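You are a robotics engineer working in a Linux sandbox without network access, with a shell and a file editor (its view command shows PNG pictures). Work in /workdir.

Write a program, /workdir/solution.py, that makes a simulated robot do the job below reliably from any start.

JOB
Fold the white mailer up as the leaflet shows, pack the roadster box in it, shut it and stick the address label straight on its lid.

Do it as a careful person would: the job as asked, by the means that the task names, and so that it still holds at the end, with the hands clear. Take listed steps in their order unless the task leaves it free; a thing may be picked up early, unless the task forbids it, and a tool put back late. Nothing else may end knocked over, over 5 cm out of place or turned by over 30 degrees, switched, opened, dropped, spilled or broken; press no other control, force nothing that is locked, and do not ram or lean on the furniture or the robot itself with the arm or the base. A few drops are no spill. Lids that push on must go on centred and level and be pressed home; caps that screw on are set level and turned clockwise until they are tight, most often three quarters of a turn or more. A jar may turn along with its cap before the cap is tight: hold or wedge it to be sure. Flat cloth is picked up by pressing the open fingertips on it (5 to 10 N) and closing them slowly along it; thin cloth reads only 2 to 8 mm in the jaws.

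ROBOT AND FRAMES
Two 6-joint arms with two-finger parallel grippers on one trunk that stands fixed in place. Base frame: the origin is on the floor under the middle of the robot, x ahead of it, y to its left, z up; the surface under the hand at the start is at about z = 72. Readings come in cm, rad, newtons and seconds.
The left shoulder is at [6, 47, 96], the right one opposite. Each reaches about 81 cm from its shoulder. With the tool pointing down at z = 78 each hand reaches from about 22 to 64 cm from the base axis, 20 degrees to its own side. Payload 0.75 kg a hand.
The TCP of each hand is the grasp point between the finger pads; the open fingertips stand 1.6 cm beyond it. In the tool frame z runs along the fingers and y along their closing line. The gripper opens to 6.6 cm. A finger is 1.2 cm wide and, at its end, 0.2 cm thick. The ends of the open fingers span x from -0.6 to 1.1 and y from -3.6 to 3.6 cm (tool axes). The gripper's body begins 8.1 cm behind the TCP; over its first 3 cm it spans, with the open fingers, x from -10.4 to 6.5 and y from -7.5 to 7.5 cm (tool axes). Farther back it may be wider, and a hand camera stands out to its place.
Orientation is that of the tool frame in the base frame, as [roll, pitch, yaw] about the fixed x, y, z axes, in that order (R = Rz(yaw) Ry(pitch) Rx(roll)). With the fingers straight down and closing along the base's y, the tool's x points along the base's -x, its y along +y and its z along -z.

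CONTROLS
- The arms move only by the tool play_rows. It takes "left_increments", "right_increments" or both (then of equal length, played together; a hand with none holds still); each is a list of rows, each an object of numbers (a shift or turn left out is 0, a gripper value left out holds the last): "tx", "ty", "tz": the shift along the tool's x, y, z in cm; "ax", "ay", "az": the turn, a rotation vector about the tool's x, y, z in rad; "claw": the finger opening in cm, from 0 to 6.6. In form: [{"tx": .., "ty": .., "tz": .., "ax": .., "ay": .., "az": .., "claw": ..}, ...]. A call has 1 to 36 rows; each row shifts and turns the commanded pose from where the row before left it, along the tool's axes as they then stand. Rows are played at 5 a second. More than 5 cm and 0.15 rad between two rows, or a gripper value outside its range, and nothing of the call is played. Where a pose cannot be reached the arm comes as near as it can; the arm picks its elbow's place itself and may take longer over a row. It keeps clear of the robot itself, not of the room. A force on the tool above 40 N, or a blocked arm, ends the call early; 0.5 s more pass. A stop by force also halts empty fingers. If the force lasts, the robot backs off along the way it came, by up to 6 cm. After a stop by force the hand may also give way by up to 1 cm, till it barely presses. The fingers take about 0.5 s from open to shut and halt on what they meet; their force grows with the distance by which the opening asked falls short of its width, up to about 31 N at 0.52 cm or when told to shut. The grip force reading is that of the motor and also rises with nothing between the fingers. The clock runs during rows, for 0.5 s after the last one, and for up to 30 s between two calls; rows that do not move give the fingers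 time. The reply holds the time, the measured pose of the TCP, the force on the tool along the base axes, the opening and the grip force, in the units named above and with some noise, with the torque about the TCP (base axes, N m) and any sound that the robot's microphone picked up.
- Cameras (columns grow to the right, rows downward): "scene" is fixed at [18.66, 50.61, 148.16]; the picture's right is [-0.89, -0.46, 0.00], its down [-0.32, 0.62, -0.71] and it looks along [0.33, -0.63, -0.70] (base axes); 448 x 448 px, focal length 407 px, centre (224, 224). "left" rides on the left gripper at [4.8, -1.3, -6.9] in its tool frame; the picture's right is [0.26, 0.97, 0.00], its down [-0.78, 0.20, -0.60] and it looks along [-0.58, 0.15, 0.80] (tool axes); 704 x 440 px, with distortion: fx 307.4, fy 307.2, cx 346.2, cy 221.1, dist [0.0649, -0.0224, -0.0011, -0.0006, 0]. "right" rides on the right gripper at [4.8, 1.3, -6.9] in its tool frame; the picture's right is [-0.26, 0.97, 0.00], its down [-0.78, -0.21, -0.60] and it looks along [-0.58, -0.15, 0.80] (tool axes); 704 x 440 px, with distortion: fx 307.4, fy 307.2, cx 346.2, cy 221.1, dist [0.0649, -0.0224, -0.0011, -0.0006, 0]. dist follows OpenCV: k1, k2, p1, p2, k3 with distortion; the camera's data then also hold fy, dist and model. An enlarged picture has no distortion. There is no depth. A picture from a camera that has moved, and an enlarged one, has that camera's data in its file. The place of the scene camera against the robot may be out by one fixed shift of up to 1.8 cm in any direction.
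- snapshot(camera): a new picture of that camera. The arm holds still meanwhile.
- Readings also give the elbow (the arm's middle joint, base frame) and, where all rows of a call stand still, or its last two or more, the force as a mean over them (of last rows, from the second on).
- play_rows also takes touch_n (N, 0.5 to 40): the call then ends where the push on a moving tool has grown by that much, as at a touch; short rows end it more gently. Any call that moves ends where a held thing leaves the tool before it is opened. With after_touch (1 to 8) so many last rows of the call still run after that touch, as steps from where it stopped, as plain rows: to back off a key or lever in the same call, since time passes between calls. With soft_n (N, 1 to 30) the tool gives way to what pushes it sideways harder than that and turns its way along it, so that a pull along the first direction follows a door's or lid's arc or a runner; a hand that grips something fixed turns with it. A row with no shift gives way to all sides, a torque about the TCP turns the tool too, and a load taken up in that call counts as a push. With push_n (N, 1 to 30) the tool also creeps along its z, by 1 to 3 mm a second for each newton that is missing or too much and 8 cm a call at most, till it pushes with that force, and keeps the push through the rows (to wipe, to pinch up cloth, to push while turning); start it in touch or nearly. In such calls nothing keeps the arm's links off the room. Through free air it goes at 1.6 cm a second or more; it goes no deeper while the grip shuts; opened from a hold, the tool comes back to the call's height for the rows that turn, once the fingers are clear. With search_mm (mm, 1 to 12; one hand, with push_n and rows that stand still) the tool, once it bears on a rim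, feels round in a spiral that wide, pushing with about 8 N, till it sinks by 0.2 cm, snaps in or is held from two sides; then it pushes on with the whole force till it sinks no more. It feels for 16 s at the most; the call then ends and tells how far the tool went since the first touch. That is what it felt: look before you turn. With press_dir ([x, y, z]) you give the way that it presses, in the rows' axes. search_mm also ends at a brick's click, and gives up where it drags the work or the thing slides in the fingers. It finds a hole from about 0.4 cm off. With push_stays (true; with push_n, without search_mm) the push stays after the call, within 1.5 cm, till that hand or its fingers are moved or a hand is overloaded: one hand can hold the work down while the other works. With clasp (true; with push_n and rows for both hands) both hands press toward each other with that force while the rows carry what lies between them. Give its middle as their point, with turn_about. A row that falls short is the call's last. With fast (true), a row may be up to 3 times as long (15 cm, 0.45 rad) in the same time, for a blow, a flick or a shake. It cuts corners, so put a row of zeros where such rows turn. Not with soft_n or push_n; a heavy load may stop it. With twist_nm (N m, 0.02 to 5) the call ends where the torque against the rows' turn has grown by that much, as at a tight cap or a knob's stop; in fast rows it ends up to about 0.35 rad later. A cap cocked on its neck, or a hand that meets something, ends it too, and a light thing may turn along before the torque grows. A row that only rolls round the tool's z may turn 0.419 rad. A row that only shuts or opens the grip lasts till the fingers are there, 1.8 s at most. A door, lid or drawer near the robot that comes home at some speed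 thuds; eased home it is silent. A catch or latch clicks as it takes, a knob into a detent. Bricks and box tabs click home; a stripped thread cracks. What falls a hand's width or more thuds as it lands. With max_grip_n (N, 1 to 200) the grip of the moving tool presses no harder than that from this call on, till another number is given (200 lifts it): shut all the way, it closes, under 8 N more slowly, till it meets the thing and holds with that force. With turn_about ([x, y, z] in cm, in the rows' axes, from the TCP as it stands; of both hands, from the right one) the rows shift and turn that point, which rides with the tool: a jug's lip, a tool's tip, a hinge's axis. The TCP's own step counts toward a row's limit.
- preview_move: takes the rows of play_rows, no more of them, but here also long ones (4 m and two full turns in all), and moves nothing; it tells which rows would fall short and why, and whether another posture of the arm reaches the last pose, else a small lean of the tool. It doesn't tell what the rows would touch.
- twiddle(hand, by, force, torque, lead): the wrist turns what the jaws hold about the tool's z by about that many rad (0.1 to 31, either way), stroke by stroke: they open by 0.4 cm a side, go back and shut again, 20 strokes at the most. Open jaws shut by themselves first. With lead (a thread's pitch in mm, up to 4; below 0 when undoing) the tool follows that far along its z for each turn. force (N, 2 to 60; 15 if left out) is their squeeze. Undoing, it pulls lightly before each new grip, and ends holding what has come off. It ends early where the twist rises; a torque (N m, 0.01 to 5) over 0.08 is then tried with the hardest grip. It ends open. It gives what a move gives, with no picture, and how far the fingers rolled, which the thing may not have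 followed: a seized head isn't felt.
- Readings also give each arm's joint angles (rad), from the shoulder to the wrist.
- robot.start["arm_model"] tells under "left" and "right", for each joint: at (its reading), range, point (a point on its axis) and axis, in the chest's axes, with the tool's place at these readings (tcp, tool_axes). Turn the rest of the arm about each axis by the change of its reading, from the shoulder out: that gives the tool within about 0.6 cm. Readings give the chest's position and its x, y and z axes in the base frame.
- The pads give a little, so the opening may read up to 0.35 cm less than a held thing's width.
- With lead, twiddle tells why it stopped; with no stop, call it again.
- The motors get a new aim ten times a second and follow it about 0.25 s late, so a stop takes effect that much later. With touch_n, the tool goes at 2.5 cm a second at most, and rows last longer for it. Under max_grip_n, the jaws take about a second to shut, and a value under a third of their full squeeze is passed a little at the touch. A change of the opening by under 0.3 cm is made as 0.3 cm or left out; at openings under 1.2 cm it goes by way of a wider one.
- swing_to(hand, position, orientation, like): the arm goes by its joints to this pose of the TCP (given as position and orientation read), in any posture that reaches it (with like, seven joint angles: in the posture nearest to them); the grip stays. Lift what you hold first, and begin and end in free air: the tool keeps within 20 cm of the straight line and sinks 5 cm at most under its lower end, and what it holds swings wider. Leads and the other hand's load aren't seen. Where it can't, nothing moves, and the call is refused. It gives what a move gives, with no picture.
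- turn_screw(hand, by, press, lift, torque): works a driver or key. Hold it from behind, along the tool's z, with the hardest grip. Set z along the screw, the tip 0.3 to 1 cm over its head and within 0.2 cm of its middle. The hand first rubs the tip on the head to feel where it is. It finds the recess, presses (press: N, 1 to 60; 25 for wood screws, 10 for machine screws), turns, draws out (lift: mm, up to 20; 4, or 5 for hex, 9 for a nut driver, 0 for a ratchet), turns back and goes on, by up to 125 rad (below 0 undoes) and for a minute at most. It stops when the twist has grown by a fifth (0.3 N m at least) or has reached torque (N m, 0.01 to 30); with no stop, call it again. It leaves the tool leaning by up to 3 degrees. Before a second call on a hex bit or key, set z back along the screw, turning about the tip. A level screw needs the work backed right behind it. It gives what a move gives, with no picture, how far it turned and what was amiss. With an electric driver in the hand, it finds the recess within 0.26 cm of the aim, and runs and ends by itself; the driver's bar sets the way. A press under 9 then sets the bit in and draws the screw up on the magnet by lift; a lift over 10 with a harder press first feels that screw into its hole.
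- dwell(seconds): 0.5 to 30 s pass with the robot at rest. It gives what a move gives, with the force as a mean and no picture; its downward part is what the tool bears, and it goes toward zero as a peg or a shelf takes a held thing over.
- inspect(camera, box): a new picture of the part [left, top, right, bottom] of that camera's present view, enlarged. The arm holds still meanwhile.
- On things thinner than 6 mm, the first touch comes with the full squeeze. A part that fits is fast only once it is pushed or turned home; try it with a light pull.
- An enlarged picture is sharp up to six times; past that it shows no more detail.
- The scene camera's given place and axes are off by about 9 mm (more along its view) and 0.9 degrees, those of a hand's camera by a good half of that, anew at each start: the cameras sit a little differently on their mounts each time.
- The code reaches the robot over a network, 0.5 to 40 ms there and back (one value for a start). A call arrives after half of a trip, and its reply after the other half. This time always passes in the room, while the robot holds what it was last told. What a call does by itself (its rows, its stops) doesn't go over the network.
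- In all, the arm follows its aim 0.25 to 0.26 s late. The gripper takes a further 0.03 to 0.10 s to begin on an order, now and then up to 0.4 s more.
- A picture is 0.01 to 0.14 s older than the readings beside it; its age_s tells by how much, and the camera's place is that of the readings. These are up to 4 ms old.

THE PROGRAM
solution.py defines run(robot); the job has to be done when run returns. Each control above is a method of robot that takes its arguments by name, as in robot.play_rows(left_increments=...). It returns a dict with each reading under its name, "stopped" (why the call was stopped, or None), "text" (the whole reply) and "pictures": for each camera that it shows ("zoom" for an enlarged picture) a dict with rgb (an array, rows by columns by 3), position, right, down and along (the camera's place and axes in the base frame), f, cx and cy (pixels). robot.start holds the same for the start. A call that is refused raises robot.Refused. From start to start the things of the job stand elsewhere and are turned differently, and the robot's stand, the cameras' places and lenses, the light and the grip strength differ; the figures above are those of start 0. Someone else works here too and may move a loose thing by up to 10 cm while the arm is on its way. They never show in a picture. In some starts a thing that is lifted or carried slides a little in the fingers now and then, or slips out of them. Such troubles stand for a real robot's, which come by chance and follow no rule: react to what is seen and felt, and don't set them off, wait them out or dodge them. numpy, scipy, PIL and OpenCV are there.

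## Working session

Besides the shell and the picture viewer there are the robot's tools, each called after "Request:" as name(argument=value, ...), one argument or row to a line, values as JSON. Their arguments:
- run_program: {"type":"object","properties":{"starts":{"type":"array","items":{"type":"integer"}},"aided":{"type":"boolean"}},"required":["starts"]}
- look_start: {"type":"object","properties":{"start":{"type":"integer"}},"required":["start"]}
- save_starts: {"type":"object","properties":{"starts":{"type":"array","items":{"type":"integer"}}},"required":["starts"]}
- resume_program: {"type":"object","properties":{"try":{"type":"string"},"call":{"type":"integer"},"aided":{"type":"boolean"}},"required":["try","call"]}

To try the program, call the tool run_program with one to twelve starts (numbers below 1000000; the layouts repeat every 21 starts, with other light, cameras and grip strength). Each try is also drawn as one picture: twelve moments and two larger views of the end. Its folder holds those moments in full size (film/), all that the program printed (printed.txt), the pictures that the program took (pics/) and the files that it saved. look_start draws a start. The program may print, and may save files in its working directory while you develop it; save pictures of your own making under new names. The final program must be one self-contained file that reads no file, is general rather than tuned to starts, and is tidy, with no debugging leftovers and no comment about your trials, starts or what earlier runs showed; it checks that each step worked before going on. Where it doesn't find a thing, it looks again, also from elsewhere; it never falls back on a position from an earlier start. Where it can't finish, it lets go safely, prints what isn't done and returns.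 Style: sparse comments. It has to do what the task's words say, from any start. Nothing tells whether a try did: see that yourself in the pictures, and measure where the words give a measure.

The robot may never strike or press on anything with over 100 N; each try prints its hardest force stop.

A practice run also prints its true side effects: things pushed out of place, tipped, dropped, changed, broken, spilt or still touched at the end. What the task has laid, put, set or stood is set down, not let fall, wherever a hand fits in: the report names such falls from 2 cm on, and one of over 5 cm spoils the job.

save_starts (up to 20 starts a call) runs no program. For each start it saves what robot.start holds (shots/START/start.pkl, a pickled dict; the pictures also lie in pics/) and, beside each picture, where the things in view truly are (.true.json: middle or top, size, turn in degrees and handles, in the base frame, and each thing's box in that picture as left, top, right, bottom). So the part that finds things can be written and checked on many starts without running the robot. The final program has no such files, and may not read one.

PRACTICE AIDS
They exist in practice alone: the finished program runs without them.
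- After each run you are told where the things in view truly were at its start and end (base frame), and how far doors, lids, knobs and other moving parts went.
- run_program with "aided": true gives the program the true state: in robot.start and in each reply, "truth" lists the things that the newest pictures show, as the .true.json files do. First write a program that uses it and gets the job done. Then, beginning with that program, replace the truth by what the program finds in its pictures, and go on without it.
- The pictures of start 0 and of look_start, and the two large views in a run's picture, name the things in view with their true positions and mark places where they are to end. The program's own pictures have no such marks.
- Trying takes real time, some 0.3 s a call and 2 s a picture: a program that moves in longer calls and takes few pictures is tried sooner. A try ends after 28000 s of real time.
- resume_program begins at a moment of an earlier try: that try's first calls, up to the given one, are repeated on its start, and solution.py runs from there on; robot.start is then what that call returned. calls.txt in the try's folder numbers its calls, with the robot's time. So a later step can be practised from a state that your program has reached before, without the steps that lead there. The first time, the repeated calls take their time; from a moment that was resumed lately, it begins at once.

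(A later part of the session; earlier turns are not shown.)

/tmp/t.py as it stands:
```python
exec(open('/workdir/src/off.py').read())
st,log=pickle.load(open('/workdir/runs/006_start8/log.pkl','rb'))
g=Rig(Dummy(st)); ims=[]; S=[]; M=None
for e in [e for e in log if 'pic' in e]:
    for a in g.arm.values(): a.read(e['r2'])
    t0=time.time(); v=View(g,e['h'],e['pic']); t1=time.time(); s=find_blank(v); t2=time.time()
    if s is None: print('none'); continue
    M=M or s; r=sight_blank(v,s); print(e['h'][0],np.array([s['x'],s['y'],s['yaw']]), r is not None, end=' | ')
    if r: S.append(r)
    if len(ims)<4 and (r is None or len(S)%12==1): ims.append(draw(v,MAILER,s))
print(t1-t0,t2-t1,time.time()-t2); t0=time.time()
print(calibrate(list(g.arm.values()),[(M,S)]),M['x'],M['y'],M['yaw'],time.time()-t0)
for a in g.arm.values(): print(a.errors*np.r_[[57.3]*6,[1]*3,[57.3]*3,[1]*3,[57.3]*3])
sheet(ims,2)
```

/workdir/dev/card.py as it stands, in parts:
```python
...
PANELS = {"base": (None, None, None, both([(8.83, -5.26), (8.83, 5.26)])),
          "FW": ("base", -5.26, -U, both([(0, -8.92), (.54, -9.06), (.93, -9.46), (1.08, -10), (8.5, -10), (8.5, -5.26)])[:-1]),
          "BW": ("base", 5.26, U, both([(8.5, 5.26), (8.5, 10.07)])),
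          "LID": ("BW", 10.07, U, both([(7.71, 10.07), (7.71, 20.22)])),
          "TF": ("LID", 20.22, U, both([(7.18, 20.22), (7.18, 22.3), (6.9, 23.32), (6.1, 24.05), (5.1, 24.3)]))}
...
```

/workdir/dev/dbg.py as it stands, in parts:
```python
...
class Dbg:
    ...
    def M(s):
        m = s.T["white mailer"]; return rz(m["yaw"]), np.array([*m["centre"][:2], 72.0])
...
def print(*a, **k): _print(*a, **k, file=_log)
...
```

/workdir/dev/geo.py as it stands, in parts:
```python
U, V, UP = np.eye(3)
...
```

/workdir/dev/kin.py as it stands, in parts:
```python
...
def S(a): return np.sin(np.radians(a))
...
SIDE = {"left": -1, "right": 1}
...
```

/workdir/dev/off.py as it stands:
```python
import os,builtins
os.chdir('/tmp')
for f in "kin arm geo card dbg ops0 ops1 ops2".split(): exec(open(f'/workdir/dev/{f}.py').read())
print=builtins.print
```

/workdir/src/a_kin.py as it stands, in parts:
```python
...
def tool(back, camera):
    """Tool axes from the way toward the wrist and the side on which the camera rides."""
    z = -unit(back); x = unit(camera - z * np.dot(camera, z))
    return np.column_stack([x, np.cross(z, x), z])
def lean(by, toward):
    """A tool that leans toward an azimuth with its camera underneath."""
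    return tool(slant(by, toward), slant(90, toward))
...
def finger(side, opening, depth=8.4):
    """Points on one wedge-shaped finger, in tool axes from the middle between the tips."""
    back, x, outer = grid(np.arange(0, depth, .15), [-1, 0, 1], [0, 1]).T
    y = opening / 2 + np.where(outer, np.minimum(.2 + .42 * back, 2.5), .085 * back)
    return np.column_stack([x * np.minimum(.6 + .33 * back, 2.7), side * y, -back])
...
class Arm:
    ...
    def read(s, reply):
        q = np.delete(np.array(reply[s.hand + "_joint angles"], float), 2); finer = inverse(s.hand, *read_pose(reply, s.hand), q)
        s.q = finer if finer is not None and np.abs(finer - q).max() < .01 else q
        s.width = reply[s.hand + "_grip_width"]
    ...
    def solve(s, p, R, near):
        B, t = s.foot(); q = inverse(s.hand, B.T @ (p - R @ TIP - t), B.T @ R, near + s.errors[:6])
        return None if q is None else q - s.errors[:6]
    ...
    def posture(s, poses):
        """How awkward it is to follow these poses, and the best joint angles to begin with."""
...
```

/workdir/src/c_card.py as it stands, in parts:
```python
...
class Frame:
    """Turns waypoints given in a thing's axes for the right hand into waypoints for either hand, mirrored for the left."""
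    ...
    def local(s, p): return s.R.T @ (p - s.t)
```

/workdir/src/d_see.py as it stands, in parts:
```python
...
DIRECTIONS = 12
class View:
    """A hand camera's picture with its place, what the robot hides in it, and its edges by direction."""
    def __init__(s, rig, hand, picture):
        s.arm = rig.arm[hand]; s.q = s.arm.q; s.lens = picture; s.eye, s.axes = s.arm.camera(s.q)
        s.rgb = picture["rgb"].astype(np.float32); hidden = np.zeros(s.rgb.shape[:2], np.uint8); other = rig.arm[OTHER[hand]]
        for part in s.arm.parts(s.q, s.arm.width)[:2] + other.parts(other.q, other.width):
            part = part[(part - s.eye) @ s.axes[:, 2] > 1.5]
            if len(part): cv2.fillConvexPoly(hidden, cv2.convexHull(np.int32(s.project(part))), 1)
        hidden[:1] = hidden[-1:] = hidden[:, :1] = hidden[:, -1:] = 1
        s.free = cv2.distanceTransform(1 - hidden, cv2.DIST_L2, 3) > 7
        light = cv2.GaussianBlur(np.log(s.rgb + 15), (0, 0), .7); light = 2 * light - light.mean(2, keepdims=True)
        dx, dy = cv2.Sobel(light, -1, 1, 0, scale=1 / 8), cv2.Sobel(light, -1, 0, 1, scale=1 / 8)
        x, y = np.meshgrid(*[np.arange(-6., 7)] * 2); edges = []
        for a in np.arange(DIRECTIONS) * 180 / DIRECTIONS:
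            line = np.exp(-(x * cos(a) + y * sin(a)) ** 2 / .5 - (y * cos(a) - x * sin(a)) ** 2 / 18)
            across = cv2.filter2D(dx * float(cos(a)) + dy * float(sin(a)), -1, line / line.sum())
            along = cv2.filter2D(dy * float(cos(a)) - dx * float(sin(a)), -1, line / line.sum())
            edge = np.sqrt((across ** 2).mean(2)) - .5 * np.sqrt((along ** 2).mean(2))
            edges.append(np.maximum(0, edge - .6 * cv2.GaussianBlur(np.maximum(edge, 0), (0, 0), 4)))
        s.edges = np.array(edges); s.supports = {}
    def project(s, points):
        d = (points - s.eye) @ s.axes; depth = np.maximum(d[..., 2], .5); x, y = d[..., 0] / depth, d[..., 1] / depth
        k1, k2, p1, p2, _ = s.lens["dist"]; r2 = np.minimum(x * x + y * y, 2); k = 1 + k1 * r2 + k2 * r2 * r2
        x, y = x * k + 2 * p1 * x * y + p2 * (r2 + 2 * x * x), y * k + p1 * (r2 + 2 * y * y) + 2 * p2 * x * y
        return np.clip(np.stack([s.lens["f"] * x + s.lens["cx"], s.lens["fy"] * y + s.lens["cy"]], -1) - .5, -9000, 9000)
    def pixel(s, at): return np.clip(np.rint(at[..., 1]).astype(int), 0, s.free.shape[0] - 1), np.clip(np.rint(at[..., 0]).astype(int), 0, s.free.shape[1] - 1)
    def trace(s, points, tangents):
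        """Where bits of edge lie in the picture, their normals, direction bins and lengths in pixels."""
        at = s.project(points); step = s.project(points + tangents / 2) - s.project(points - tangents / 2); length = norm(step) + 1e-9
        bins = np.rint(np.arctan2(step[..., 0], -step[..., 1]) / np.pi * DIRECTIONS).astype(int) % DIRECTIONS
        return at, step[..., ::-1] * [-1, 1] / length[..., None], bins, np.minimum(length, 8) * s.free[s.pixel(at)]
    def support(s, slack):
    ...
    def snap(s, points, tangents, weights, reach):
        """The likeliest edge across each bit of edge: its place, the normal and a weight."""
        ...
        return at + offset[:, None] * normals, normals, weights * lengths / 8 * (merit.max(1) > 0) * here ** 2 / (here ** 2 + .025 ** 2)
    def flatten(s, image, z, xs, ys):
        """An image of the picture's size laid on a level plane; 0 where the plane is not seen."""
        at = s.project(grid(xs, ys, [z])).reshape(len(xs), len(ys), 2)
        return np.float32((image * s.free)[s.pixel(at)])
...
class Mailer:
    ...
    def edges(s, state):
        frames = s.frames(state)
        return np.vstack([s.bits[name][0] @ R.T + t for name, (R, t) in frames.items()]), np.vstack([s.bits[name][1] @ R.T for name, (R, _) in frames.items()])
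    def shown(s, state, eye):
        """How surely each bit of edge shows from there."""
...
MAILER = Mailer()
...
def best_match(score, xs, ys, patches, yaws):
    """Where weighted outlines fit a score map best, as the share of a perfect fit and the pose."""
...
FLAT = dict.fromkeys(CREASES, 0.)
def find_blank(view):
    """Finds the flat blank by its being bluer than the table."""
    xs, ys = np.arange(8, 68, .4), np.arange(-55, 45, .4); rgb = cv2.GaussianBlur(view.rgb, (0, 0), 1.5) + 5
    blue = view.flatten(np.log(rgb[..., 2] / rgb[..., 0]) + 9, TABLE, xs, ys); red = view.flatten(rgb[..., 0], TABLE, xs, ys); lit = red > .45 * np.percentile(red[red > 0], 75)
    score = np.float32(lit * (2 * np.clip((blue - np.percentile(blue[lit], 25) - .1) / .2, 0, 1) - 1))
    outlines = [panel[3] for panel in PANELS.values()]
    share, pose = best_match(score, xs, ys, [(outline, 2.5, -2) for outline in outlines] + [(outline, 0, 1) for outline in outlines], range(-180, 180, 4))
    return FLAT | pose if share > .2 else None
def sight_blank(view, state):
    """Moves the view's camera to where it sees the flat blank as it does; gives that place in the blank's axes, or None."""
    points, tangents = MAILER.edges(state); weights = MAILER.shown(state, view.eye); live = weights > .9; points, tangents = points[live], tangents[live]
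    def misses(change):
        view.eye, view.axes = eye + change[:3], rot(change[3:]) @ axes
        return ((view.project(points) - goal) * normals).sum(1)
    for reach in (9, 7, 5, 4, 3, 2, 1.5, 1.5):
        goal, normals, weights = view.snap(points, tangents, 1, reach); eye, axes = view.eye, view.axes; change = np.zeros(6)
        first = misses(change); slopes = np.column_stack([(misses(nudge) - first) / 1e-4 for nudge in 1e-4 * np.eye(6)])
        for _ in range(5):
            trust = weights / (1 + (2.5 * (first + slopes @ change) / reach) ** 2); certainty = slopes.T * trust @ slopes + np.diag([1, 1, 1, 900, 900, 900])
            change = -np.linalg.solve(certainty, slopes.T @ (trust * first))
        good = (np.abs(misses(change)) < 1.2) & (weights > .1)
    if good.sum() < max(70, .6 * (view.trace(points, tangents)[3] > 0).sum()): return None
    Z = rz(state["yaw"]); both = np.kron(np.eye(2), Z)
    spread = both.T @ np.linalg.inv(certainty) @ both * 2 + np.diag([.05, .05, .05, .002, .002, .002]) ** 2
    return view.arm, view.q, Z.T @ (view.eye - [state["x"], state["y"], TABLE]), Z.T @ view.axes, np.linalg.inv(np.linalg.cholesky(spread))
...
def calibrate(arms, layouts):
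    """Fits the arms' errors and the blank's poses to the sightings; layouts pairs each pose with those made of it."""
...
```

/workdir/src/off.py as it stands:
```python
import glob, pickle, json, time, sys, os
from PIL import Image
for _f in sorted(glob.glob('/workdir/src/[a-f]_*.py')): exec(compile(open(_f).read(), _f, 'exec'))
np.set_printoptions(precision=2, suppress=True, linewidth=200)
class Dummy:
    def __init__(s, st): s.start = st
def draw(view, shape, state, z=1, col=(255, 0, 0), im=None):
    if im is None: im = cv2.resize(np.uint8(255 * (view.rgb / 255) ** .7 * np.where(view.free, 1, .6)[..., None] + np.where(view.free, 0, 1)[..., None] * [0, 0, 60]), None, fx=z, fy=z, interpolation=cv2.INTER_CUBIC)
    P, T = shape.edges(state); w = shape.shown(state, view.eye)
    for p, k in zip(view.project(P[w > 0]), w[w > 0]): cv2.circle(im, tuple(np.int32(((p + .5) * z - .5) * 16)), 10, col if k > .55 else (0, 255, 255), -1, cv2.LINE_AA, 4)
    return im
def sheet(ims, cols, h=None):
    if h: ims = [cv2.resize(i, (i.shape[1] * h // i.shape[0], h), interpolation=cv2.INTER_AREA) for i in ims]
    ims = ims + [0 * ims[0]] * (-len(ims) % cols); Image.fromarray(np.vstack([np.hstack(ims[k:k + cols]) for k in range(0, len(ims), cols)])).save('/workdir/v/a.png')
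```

View /workdir/v/a.png

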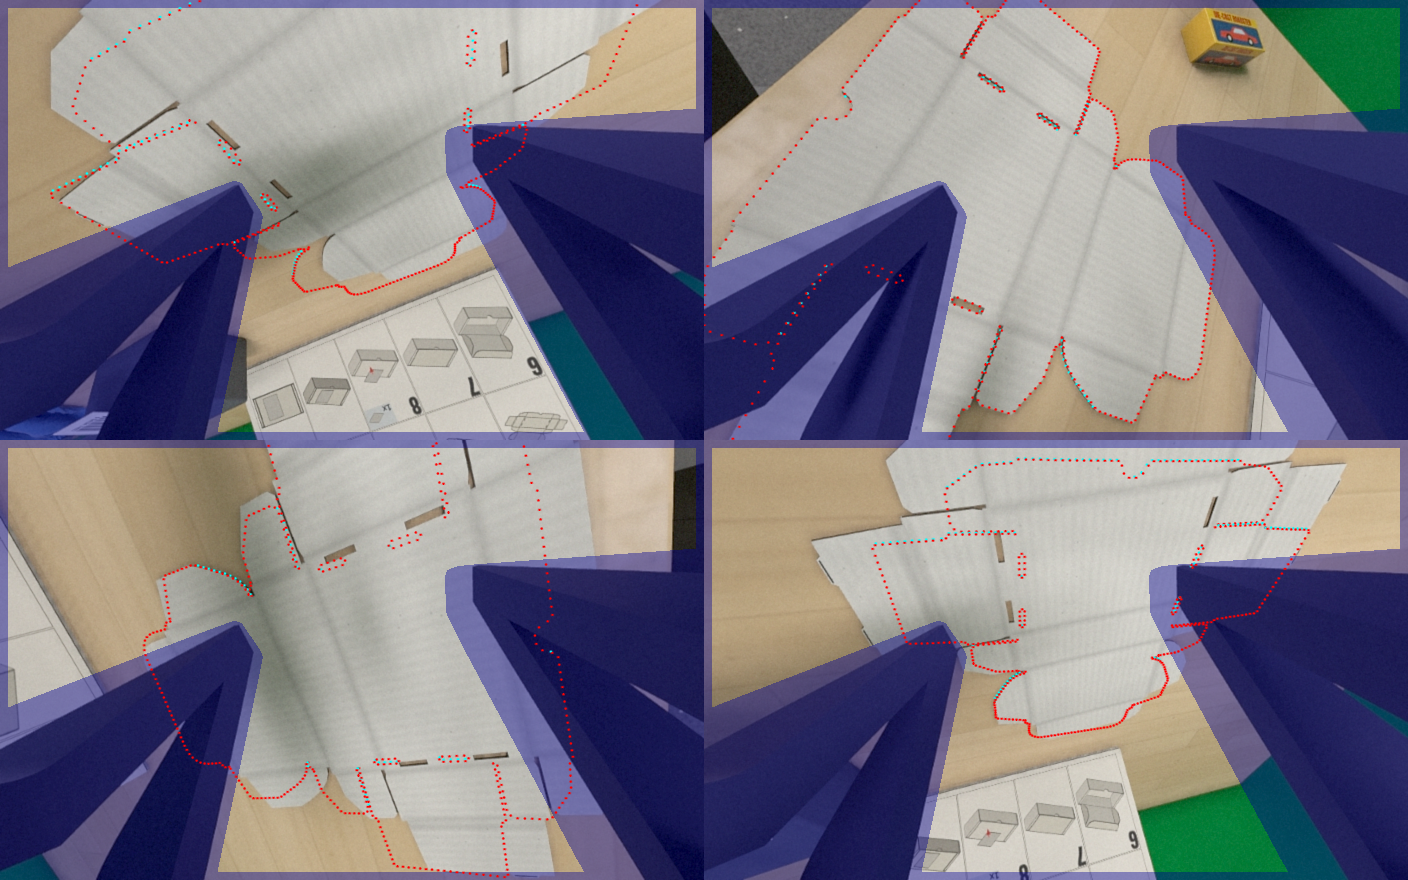

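```bash
cd /workdir/src; python3 - <<'E'
s=open('d_see.py').read()
a=s.index("        dx, dy = cv2.Sobel"); b=s.index("        s.edges = np.array(edges)")
s=s[:a]+'''        x, y = np.meshgrid(*[np.arange(-5., 6)] * 2); edges = []; mean = np.full((1, 3), 1 / 3)
        for a in np.arange(DIRECTIONS) * 180 / DIRECTIONS:
            line = np.exp(-(x * cos(a) + y * sin(a)) ** 2 / .5 - (y * cos(a) - x * sin(a)) ** 2 / 18); line[line < .05] = 0
            smooth = cv2.filter2D(light, -1, line / line.sum()); sobel = np.outer([1, 2, 1], [-1, 0, 1]) / 8
            across, along = [cv2.sqrt(cv2.transform(cv2.filter2D(smooth, -1, sobel * cos(b) + sobel.T * sin(b)) ** 2, mean)) for b in (a, a + 90)]
            edge = np.maximum(0, across - along / 2); edges.append(np.maximum(0, edge - .6 * cv2.blur(edge, (13, 13))))
'''+s[b:]
s=s.replace('''    def flatten(s,''','''    def paleness(s):
        """1 where a lit pixel has the colour of card, -1 where that of the table, 0 where it cannot be told."""
        rgb = cv2.GaussianBlur(s.rgb, (0, 0), 1.2) + 5; blue = np.log(rgb[..., 2] / rgb[..., 0])
        lit = s.free & (rgb[..., 0] > .5 * np.percentile(rgb[s.free, 0], 85)); wood, card = np.percentile(blue[lit], [7, 93])
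        return lit * np.clip(5 * (blue - (wood + card) / 2) / max(.3, card - wood), -1, 1)
    def border(s, image, points, tangents, reach):
        """Like snap, for where an image turns from 1 inside an outline to -1 outside."""
        at, normals, _, lengths = s.trace(points, tangents); offsets = np.arange(-reach, reach + 1)
        total = np.cumsum(image[s.pixel(at[:, None] + offsets[:, None] * normals[:, None])], 1); peak = total.max(1)
        return at + offsets[total.argmax(1), None] * normals, normals, lengths / 8 * np.clip(np.minimum(peak, peak - total[:, -1]) / 5 - .4, 0, 1)
    def flatten(s,''')
a=s.index("def find_blank"); b=s.index("    if good.sum()")
s=s[:a]+'''def find_blank(view):
    xs, ys = np.arange(8, 68, .4), np.arange(-55, 45, .4); outlines = [panel[3] for panel in PANELS.values()]
    patches = [(outline, 2.5, -2) for outline in outlines] + [(outline, 0, 1) for outline in outlines]
    share, pose = best_match(view.flatten(view.paleness(), TABLE, xs, ys), xs, ys, patches, range(-180, 180, 4))
    return FLAT | pose if share > .25 else None
def sight_blank(view, state):
    """Moves the view's camera to where it sees the flat blank as it does; gives that place in the blank's axes, or None."""
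    points, tangents = MAILER.edges(state); live = MAILER.shown(state, view.eye) > .9; points, tangents = points[live], tangents[live]; pale = view.paleness()
    def misses(change):
        view.eye, view.axes = eye + change[:3], rot(change[3:]) @ axes
        return ((view.project(points) - goal) * normals).sum(1)
    for reach in (50, 50, 35, 25, 15, 10, 4, 3, 2, 1.5, 1.5):
        goal, normals, weights = view.border(pale, points, tangents, reach) if reach > 5 else view.snap(points, tangents, 1, reach)
        eye, axes = view.eye, view.axes; change = np.zeros(6)
        first = misses(change); slopes = np.column_stack([(misses(nudge) - first) / 1e-4 for nudge in 1e-4 * np.eye(6)])
        for _ in range(5):
            trust = weights / (1 + (3 * (first + slopes @ change) / reach) ** 2); certainty = slopes.T * trust @ slopes + np.diag([1, 1, 1, 900, 900, 900]) * reach
            change = -np.linalg.solve(certainty, slopes.T @ (trust * first))
        good = (np.abs(misses(change)) < 1.2) & (weights > .1)
'''+s[b:]
s=s.replace("step[..., ::-1] * [-1, 1] / length","step[..., ::-1] * [-1, 1] / length")
open('d_see.py','w').write(s)
E
python3 /tmp/t.py
```

```text
r [ 40.4  -1.8 -96. ] True | r [ 37.2  -2.2 -84. ] True | r [ 38.   -1.4 -88. ] True | r [ 38.   -1.8 -84. ] True | r [ 40.8  -1.8 -96. ] True | r [ 38.4  -2.2 -84. ] True | r [ 39.2   0.6 -84. ] True | r [ 38.4  -2.2 -88. ] True | r [ 40.4   0.6 -92. ] True | r [ 41.6   0.6 -84. ] False | r [ 41.6   1.8 -84. ] True | r [ 40.4  -0.2 -92. ] True | r [ 37.2  -1.8 -84. ] True | r [ 38.   -1.8 -84. ] True | r [ 40.   -1.8 -80. ] True | r [ 37.2   0.6 -88. ] True | r [ 40.4  -1.  -80. ] False | r [ 41.2  -0.2 -80. ] True | r [46.4 -1.  44. ] False | r [ 41.2  -2.2 -84. ] True | r [ 37.6  -1.  -88. ] True | r [ 36.8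   1.8 -88. ] True | l [ 38.8  -3.8 -80. ] True | l [ 37.2 -12.2 -68. ] False | l [ 41.2  -3.  -84. ] True | l [ 35.6  -6.6 -76. ] False | l [ 37.6  -1.  -80. ] True | l [ 36.4  -7.4 -72. ] False | l [ 36.4  -1.4 -64. ] False | l [  37.6   -6.2 -108. ] False | l [ 34.8  -3.  -76. ] True | l [ 37.2  -1.  -80. ] True | l [ 37.2  -3.  -68. ] False | l [ 35.6  -1.8 -84. ] True | l [  36.   -1. -176.] False | l [ 36.4  -1.4 -80. ] True | l [ 38.  -1. -80.] True | l [ 37.6  -0.6 -80. ] True | l [ 36.8  -3.  -76. ] True | l [ 39.6 -10.2 160. ] False | l [ 38.4  -7.4 -72. ] False | l [ 38.   -1.8 -80. ] True | l [ 36.  -1. -84.] True | l [ 36.4  -2.6 -88. ] True | 0.09386682510375977 0.42139768600463867 0.046405792236328125
[1.04 1.76 0.86 2.5  1.07 1.62 2.12 2.1  2.19 2.28 1.43 1.24 1.43 1.87 1.95 2.4  1.22 0.68 5.85 1.47 5.74 0.92 5.45 1.34 1.4  0.94 0.87 1.47 1.74 2.06 1.02 1.97] 37.67422206506214 -1.3936815756680963 -84.95565302732498 2.29899263381958
[ 2.14  0.49 -0.25 -5.88 -0.57  1.53 -0.15 -0.24 -0.08  0.2  -0.78  0.06 -0.38 -0.54  0.11 -0.05  0.41  0.1 ]
[-0.69 -0.91  0.84  1.21  0.79 -2.84  0.16  0.24 -0.18 -0.15  0.14 -0.06 -0.6  -0.46  0.94 -0.29  0.48 -0.03]
```

```bash
cd /workdir/src; cat >> /tmp/t.py <<'E'
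L=[e for e in log if 'pic' in e]; S=[]
for e in L:
    for a in g.arm.values(): a.read(e['r2'])
    v=View(g,e['h'],e['pic']); r=sight_blank(v,M)
    if r: S.append(r)
print(len(S),calibrate(list(g.arm.values()),[(M,S)]))
for a in g.arm.values(): print(a.errors*np.r_[[57.3]*6,[1]*3,[57.3]*3,[1]*3,[57.3]*3])
pose=lambda M:(M['x'],M['y'],M['yaw'])
tests=[([13,-7,.3],tool(UP+.1*U,-V)),([10,8,1],tool([cos(33),0,sin(33)],-V)),([8.5,0,2],tool([0,-.12,1],V)),([10,7,2],lean(52,0)),([4,5,17],tool([.5,0,1],-U))]
Q={h:[g.arm[h].posture([Frame(pose(M),h)(*t)])[1] for t in tests] for h in SIDE}
def tips(M): return np.array([[Frame(pose(M),h).local(g.arm[h].pose(q)[0]) for q in Q[h]] for h in SIDE])
ref=tips(M); full={h:a.errors.copy() for h,a in g.arm.items()}; rng=np.random.default_rng(0)
for n in (6,10,14):
    E=[]
    for k in range(6):
        sub=[]
        for h in SIDE:
            own=[x for x in S if x[0].hand==h]; sub+=[own[i] for i in rng.permutation(len(own))[:n]]; g.arm[h].errors=0*full[h]
        M2=dict(M); calibrate(list(g.arm.values()),[(M2,sub)]); E.append(tips(M2)-ref)
    print(n,np.sqrt((np.array(E)**2).mean((0,1))).round(2).tolist())
CAL8 = dict(left=[1.44, .62, -.49, -5.93, -.56, .87, -.56, -.6, -.06, .37, -.78, -.65], right=[-.46, -.58, .65, 1.17, .74, -1.32, .53, -.02, .07, -.18, -.02, -.01])
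for h,c in CAL8.items():
    c=np.r_[c,np.zeros(6)]; c[:6]=np.radians(c[:6]); c[9:12]=np.radians(c[9:12]); g.arm[h].errors=c
print((tips(dict(x=37.9,y=-1.5,yaw=-84.85))-ref).round(2).tolist())
for h in SIDE: g.arm[h].errors=full[h]
ims=[]
for e in (L[1],L[22]):
    for a in g.arm.values(): a.read(e['r2'])
    v=View(g,e['h'],e['pic']); im=np.uint8(255*(v.rgb/255)**.6).copy(); p,R=v.arm.pose()
    for sd in (-1,1):
        for x in v.project(finger(sd,v.arm.width,5)@R.T+p): cv2.circle(im,tuple(np.int32(x+.5)),1,(255,0,0),-1)
    ims.append(im)
sheet(ims,2)
E
python3 /tmp/t.py | tail -n +5
```

```text
44 [1.08 1.62 0.77 2.37 1.   1.47 1.9  1.83 2.31 1.84 2.34 1.54 1.4  1.35 1.86 2.04 1.3  2.48 1.86 1.06 0.69 2.82 1.31 1.12 1.65 1.96 0.93 1.93 2.43 2.38 2.71 1.65 2.05 2.18 0.85 1.27 0.85 1.59 1.07
 0.59 2.57 1.66 1.46 2.2 ]
[ 2.17  0.18 -0.28 -5.92 -0.53  1.55 -0.16 -0.18 -0.33  0.51 -0.54  0.04 -0.36 -0.53  0.14 -0.04  0.4   0.12]
[-0.75 -0.87  0.83  1.22  0.78 -2.75  0.16  0.18 -0.14 -0.18  0.08 -0.06 -0.6  -0.47  0.95 -0.32  0.48 -0.04]
6 [[0.06, 0.07, 0.12], [0.09, 0.07, 0.06], [0.03, 0.05, 0.1], [0.05, 0.13, 0.12], [0.03, 0.06, 0.08]]
10 [[0.03, 0.03, 0.08], [0.05, 0.04, 0.06], [0.02, 0.03, 0.07], [0.04, 0.06, 0.08], [0.02, 0.02, 0.07]]
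14 [[0.02, 0.01, 0.03], [0.02, 0.01, 0.02], [0.01, 0.01, 0.02], [0.02, 0.02, 0.02], [0.01, 0.01, 0.02]]
[[[0.02, 0.06, -0.02], [-0.01, 0.02, -0.01], [-0.0, 0.03, -0.02], [-0.02, 0.02, 0.0], [-0.03, 0.01, 0.01]], [[-0.0, 0.02, 0.06], [0.0, -0.02, 0.03], [0.0, 0.01, 0.05], [0.01, -0.02, 0.03], [-0.03, 0.01, 0.05]]]
```

View /workdir/v/a.png

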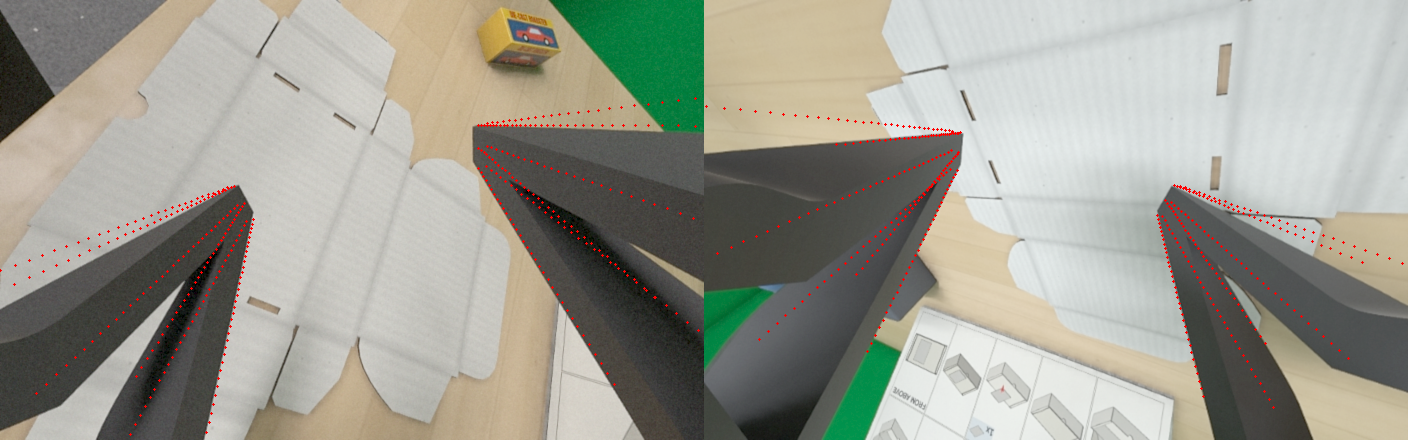

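```bash
cd /workdir/runs; for r in 044 058 079 082 091; do echo "--- $r"; grep -E "^\[|click|^OW|==" ${r}_start8/log.txt | grep -E "rest|done|left|up:|flat|ears|click|OW [0-9]|==|free|pried" | cut -c1-170 | head -22; done
```

```text
--- 044
== pinch @23
[2] free: BW=1 FW=88 RFE=-1 M=[37.8, -0.9, 72.2] -81.0 t1
[4] done: FW=81 LFE=-1 LOW=1 RBE=1 RFE=5 RLW=1 ROW=1 RWT=1 M=[33.3, -3.8, 72.2] -95.0 t0
[5] front up: FW=81 LFE=-1 LOW=1 RBE=1 RFE=5 RLW=1 ROW=1 RWT=1 M=[33.3, -3.8, 72.2] -95.0 t0
== lid @43
[6] pried: FW=81 LBE=1 LFE=-1 LOW=1 RBE=1 RFE=5 RLW=1 ROW=1 RWT=1 M=[33.1, -3.7, 72.1] -95.0 t0
== back @56
[10] free: FW=81 LBE=1 RBE=1 RFE=5 RLW=1 RWT=1 M=[32.9, -3.4, 72.2] -96.0 t0
--- 058
== lid2 @68
== lid3 @70
[2] flat: BW=17 FW=81 LID=-1 RBE=8 RFE=5 RLW=1 RWT=1 M=[35.5, 0.9, 72.1] -92.0 t0
[5] free: BW=52 FW=81 LID=8 RBE=8 RFE=5 RLW=1 RWT=1 M=[35.2, 1.1, 72.2] -92.0 t1
[15] done: BW=77 FW=80 LID=-16 RBE=7 RFE=5 RWT=1 M=[33.7, 1.5, 72.1] -93.0 t0
[16] done: LBE=-1 LFE=-1 RBE=7 RFE=5 RWT=1 M=[33.7, 1.5, 72.1] -93.0 t0
== ears @122
--- 079
== top @195
  ! 197 heard: click, click
[0] click: BW=91 LBE=-1 LLW=5 LOW=1 LWT=1 LID=-14 RBE=89 RFE=89 RIW=88 ROW=89 RWT=91 M=[36.1, 0.4, 72.2] -91.0 t0
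OW 89.4 WT 90.6 IW 88.5 sum 268.5 bead u 8.076 low 0.041
== swap @199
[1] free: LBE=-1 LLW=1 LOW=1 LWT=1 LID=-15 RBE=89 RFE=89 RIW=88 ROW=89 RWT=91 M=[36.0, 0.5, 72.1] -91.0 t0
== ears @212
[5] ears: FW=88 LBE=83 LFE=82 LOW=1 LWT=1 RBE=90 RFE=90 RIW=90 ROW=90 RWT=91 M=[35.8, 0.5, 72.2] -90.0 t0
== sweep @230
[10] rest: BW=90 FW=88 LIW=2 LLW=1 LOW=47 LWT=34 RBE=90 RFE=90 RIW=89 ROW=90 RWT=92 M=[35.7, 0.3, 72.2] -91.0 t0
== roll @246
OW 88.7 WT 98.1 IW 60.6 sum 247.4 bead u 6.438 low 0.323
[12] click: FW=89 LBE=85 LFE=84 LIW=32 LLW=1 LOW=43 LWT=56 RBE=90 RFE=90 RIW=88 ROW=90 RWT=92 M=[35.4, 0.4, 72.2] -91.0 t0
OW 43.4 WT 56.0 IW 32.2 sum 131.6 bead u 9.053 low 7.511
== pack @265
--- 082
== roll @246
OW 90.5 WT 99.4 IW 43.4 sum 233.3 bead u 5.280 low 0.864 [35.7, 0.3, 72.1]
OW 88.9 WT 76.1 IW 94.0 sum 259.0 bead u 7.359 low 0.302 [35.7, 0.3, 72.2]
OW 89.8 WT 73.5 IW 106.8 sum 270.1 bead u 8.204 low 0.235 [35.8, 0.2, 72.2]
  ! 257 heard: click, click
OW 89.6 WT 80.7 IW 99.7 sum 270.0 bead u 8.193 low 0.154 [35.6, 0.1, 72.1]
OW 89.4 WT 81.7 IW 97.3 sum 268.4 bead u 8.076 low 0.147 [35.6, 0.1, 72.2]
[0] click: BW=90 FW=89 LIW=90 LLW=1 LOW=89 LWT=89 LID=-15 RFE=90 RIW=88 ROW=90 RWT=92 M=[35.6, 0.1, 72.1] -92.0 t0
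OW 89.4 WT 89.0 IW 90.2 sum 268.6 bead u 8.084 low 0.060
== pack @265
--- 091
== left @292
[5] left: BW=91 FW=89 LIW=90 LLW=88 LOW=89 LWT=89 LID=-7 RIW=88 ROW=89 RWT=91 TF=8 M=[34.5, -0.4, 72.1] -88.0 t0
== right @320
== tuck @345
[12] rest: BW=90 FW=90 LFE=89 LIW=90 LLW=88 LOW=89 LWT=89 LID=-5 RIW=88 RLW=95 ROW=89 RWT=91 TF=51 M=[34.8, 0.6, 72.1] -93.0 t0
== close @352
[26] left: BW=90 FW=90 LBE=89 LIW=91 LLW=88 LWT=89 LID=6 RIW=89 RLW=95 ROW=89 RWT=90 TF=172 M=[25.1, 1.4, 76.4] -91.0 t1
== end @397
```

```bash
cd /workdir; ls; ls src dev; wc src/*; cat src/a_kin.py
```

```text
__pycache__
dev
pics
runs
shots
solution.py
src
start0
v
dev:
arm.py
base0.py
card.py
dbg.py
e1.py
e10.py
e11.py
e12.py
e13.py
e14.py
e15.py
e16.py
e17.py
e18.py
e2.py
e3.py
e4.py
e5.py
e6.py
e7.py
e8.py
e9.py
fit.pkl
fit2.pkl
geo.py
kin.py
lay.pkl
mk.sh
off.py
ops0.py
ops1.py
ops2.py
ops3.py
ops4.py
ops5.py
ops6.py
rect.py
sheet.py
show.sh
t1.py
t2.py
t3.py
t4.py
t5.py
t6.py
t7.py
t8.py
t9.py

src:
a_kin.py
b_rig.py
c_card.py
d_see.py
off.py
  134  1311  8316 src/a_kin.py
  141  1391 10247 src/b_rig.py
   52   568  3747 src/c_card.py
  193  2214 15535 src/d_see.py
   14   152  1110 src/off.py
  534  5636 38955 total
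"""Folds a mailer from its flat blank, packs the roadster box in it, shuts it and labels it.

Lengths are in cm, forces in N, joint angles in rad and all other angles in degrees.
"""
import re
import cv2
import numpy as np
from scipy.ndimage import map_coordinates
from scipy.optimize import least_squares, minimize
from scipy.spatial.distance import cdist
from scipy.spatial.transform import Rotation

"#Geometry"
U, V, UP = np.eye(3)
ZERO = np.zeros(3)
TABLE = 72.0
def cos(a): return np.cos(np.radians(a))
def sin(a): return np.sin(np.radians(a))
def rx(a): c, n = cos(a), sin(a); return np.array([[1, 0, 0], [0, c, -n], [0, n, c]])
def ry(a): c, n = cos(a), sin(a); return np.array([[c, 0, n], [0, 1, 0], [-n, 0, c]])
def rz(a): c, n = cos(a), sin(a); return np.array([[c, -n, 0], [n, c, 0], [0, 0, 1]])
def rot(vector): return cv2.Rodrigues(np.array(vector, float))[0]
def rotvec(R): return Rotation.from_matrix(R).as_rotvec()
def norm(v): return np.linalg.norm(v, axis=-1)
def unit(v): return np.array(v, float) / norm(v)[..., None]
def wrap(a, period=2 * np.pi): return (a + period / 2) % period - period / 2
def slant(by, toward): return np.array([sin(by) * cos(toward), sin(by) * sin(toward), cos(by)])
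def grid(*axes): return np.stack(np.meshgrid(*axes, indexing="ij"), -1).reshape(-1, len(axes))
def block(low, high, step=1.5): return grid(*[np.linspace(a, b, int((b - a) / step) + 2) for a, b in zip(low, high)])
def turned(p, R, centre, axis, angle): Q = rot(axis * np.radians(angle)); return Q @ (p - centre) + centre, Q @ R
def tool(back, camera):
    """Tool axes from the way toward the wrist and the side on which the camera rides."""
    z = -unit(back); x = unit(camera - z * np.dot(camera, z))
    return np.column_stack([x, np.cross(z, x), z])
def lean(by, toward):
    """A tool that leans toward an azimuth with its camera underneath."""
    return tool(slant(by, toward), slant(90, toward))
DOWN = tool(UP, -U)

"#The arms"
SIDE = {"left": -1, "right": 1}
OTHER = {"left": "right", "right": "left"}
UPPER, BEND, FORE, HAND = np.hypot(30, 5.955), np.arctan2(5.955, 30), 30.0, 20.0
FLANGE = ry(-90) @ DOWN
TIP = np.array([0.25, 0, 1.6])
OPEN = 6.6
LIMITS = np.array([[-3.05, -1.81, .04, -3.05, -1.83, -3.05], [3.05, 1.22, 3.1, 3.05, 2.19, 3.05]])
STIFFNESS = np.array([170, 330, 300, 35, 100, 35])
HOUSING = [block([-2.3, -7.5, -10.5], [2.3, 7.5, -8.3]), block([-3.2, -4, -12.7], [3.2, 4, -8.3]), block([3, -3, -11], [6.3, 3, -7.5]), block([-11.2, -2.5, -14.7], [-3, 2.5, -10.7]), block([-3.5, -3.5, -23], [3.5, 3.5, -12.7])]
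def finger(side, opening, depth=8.4):
    """Points on one wedge-shaped finger, in tool axes from the middle between the tips."""
    back, x, outer = grid(np.arange(0, depth, .15), [-1, 0, 1], [0, 1]).T
    y = opening / 2 + np.where(outer, np.minimum(.2 + .42 * back, 2.5), .085 * back)
    return np.column_stack([x * np.minimum(.6 + .33 * back, 2.7), side * y, -back])
def hand_parts(p, R, opening): return [part @ R.T + p for part in [finger(-1, opening)[::5], finger(1, opening)[::5], *HOUSING]]
def shoulder(hand): return np.array([6, -47 * SIDE[hand], 96.0])
def links(hand, q):
    """A point on each joint's axis, the axes, and the tool's axes."""
    side = SIDE[hand]; d = np.degrees(q)
    Z = rz(side * d[0]); A = Z @ ry(d[1] + d[2] - 90); B = A @ rx(side * d[3]); D = B @ ry(d[4])
    top = shoulder(hand); elbow = top + UPPER * Z @ [np.sin(q[1] + BEND), 0, np.cos(q[1] + BEND)]; wrist = elbow + FORE * A[:, 0]
    axes = np.array([side * Z[:, 2], Z[:, 1], Z[:, 1], side * A[:, 0], B[:, 1], side * D[:, 0]])
    return np.array([top, top, elbow, wrist, wrist, wrist]), axes, D @ rx(side * d[5]) @ FLANGE
def forward(hand, q):
    at, _, R = links(hand, q)
    return at[5] + HAND * R[:, 2], R
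def inverse(hand, p, R, near):
    side = SIDE[hand]; wrist = p - HAND * R[:, 2] - shoulder(hand); far = norm(wrist)
    if not 5 < far < UPPER + FORE - .05: return None
    yaw = np.arctan2(wrist[1], wrist[0]); rise = np.arcsin(wrist[2] / far)
    lift = np.pi / 2 - rise - BEND - np.arccos((UPPER ** 2 + far ** 2 - FORE ** 2) / (2 * UPPER * far))
    pitch = np.arccos((FORE ** 2 + far ** 2 - UPPER ** 2) / (2 * FORE * far)) - rise
    W = (rz(np.degrees(yaw)) @ ry(np.degrees(pitch))).T @ R @ FLANGE.T; found = []
    for k in (1, -1):
        q = np.array([side * yaw, lift, pitch + np.pi / 2 - lift, side * np.arctan2(k * W[1, 0], -k * W[2, 0]), k * np.arccos(np.clip(W[0, 0], -1, 1)), side * np.arctan2(k * W[0, 1], k * W[0, 2])])
        q[3::2] = near[3::2] + wrap(q[3::2] - near[3::2]); found.append(q)
    return min(found, key=lambda q: np.abs(q - near).sum())
def jacobian(hand, q):
    at, axes, R = links(hand, q)
    return np.cross(axes, at[5] + R @ (TIP + HAND * UP) - at).T / 100
def leeway(q): return min((q - LIMITS[0]).min(), (LIMITS[1] - q).min())
def read_pose(reply, hand): return np.array(reply[hand + "_position"], float), Rotation.from_euler("xyz", reply[hand + "_orientation"]).as_matrix()
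class Trouble(Exception):
    """A step cannot go on as planned."""
class Arm:
    """One arm's readings, commands and calibration. Its poses are those of the middle between the fingertips."""
    def __init__(s, hand, start):
        s.hand = hand; s.errors = np.zeros(18); s.learnt = np.zeros((2, 6))
        p, R = read_pose(start, hand); picture = start["pictures"][hand]
        s.mount = R.T @ (picture["position"] - p) - TIP, R.T @ np.column_stack([picture[k] for k in ("right", "down", "along")])
        s.read(start); s.claw = min(s.width, OPEN); s.settle(s.q, s.q, np.zeros(6))
    def read(s, reply):
        q = np.delete(np.array(reply[s.hand + "_joint angles"], float), 2); finer = inverse(s.hand, *read_pose(reply, s.hand), q)
        s.q = finer if finer is not None and np.abs(finer - q).max() < .01 else q
        s.width = reply[s.hand + "_grip_width"]
    def settle(s, wanted, ordered, run):
        s.wanted, s.ordered, s.run = wanted, ordered, run
        s.goal, s.push, s.preload = s.pose(wanted), ZERO, np.zeros(6)
    def lag(s, q, run):
        """How far gravity and friction leave each joint from its command after it has run that way."""
        at, axes, R = links(s.hand, q); weights = ((.75, at[2], 2), (.4, at[3], 3), (.9, at[5] + R @ [-1, 0, 7], 6))
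        load = -.0981 * sum(mass * np.cross(axes, p - at)[:, 2] * (np.arange(6) < joints) for mass, p, joints in weights)
        sag = load * [0, .185, .11, .35, .38, .3]; band = np.abs(load) * [0, .1, .045, 0, 0, 0] + [.18, .5, .35, .1, .28, .15]
        return np.where(run > 0, np.radians(sag - band) + s.learnt[0], np.radians(sag + band) + s.learnt[1])
    def learn(s):
        miss = np.clip(s.q - s.ordered - s.lag(s.q, s.run), -.015, .015)
        s.learnt += .3 * miss * [s.run > .012, s.run < -.012]
    def foot(s):
        B = rot(s.errors[9:12]); middle = np.array([35, 0, TABLE])
        return B, middle - B @ middle + s.errors[6:9]
    def pose(s, q=None):
        p, R = forward(s.hand, (s.q if q is None else q) + s.errors[:6]); B, t = s.foot()
        return B @ (p + R @ TIP) + t, B @ R
    def camera(s, q):
        p, R = s.pose(q)
        return p + R @ (s.mount[0] + s.errors[12:15]), R @ rot(s.errors[15:]) @ s.mount[1]
    def solve(s, p, R, near):
        B, t = s.foot(); q = inverse(s.hand, B.T @ (p - R @ TIP - t), B.T @ R, near + s.errors[:6])
        return None if q is None else q - s.errors[:6]
    def parts(s, q, opening):
        at = links(s.hand, q + s.errors[:6])[0]; cube = block([-3.5] * 3, [3.5] * 3, 8)
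        return hand_parts(*s.pose(q), opening) + [np.vstack([cube + p for p in np.linspace(a, b, 8)]) for a, b in (at[1:3], at[2:4])]
    def posture(s, poses):
        """How awkward it is to follow these poses, and the best joint angles to begin with."""
        best = np.inf, None
        for bend in (1, -1):
            Q = [np.array([0, 0, 0, 0, 9. * bend, 0])]
            for p, R, *_ in poses:
                Q.append(s.solve(p, R, Q[-1]))
                if Q[-1] is None: return best
            Q = np.array(Q[1:]); twist = np.abs(Q).max(0); jump = np.abs(np.diff(Q[:, 3], prepend=Q[0, 3])).max()
            cost = 1.2 * twist[3] + .3 * twist[5] + 1.5 * (bend < 0) + 100 * max(0, .15 - leeway(Q)) + 3 * max(0, jump - .6)
            if cost < best[0]: best = cost, Q[0]
        return best
```

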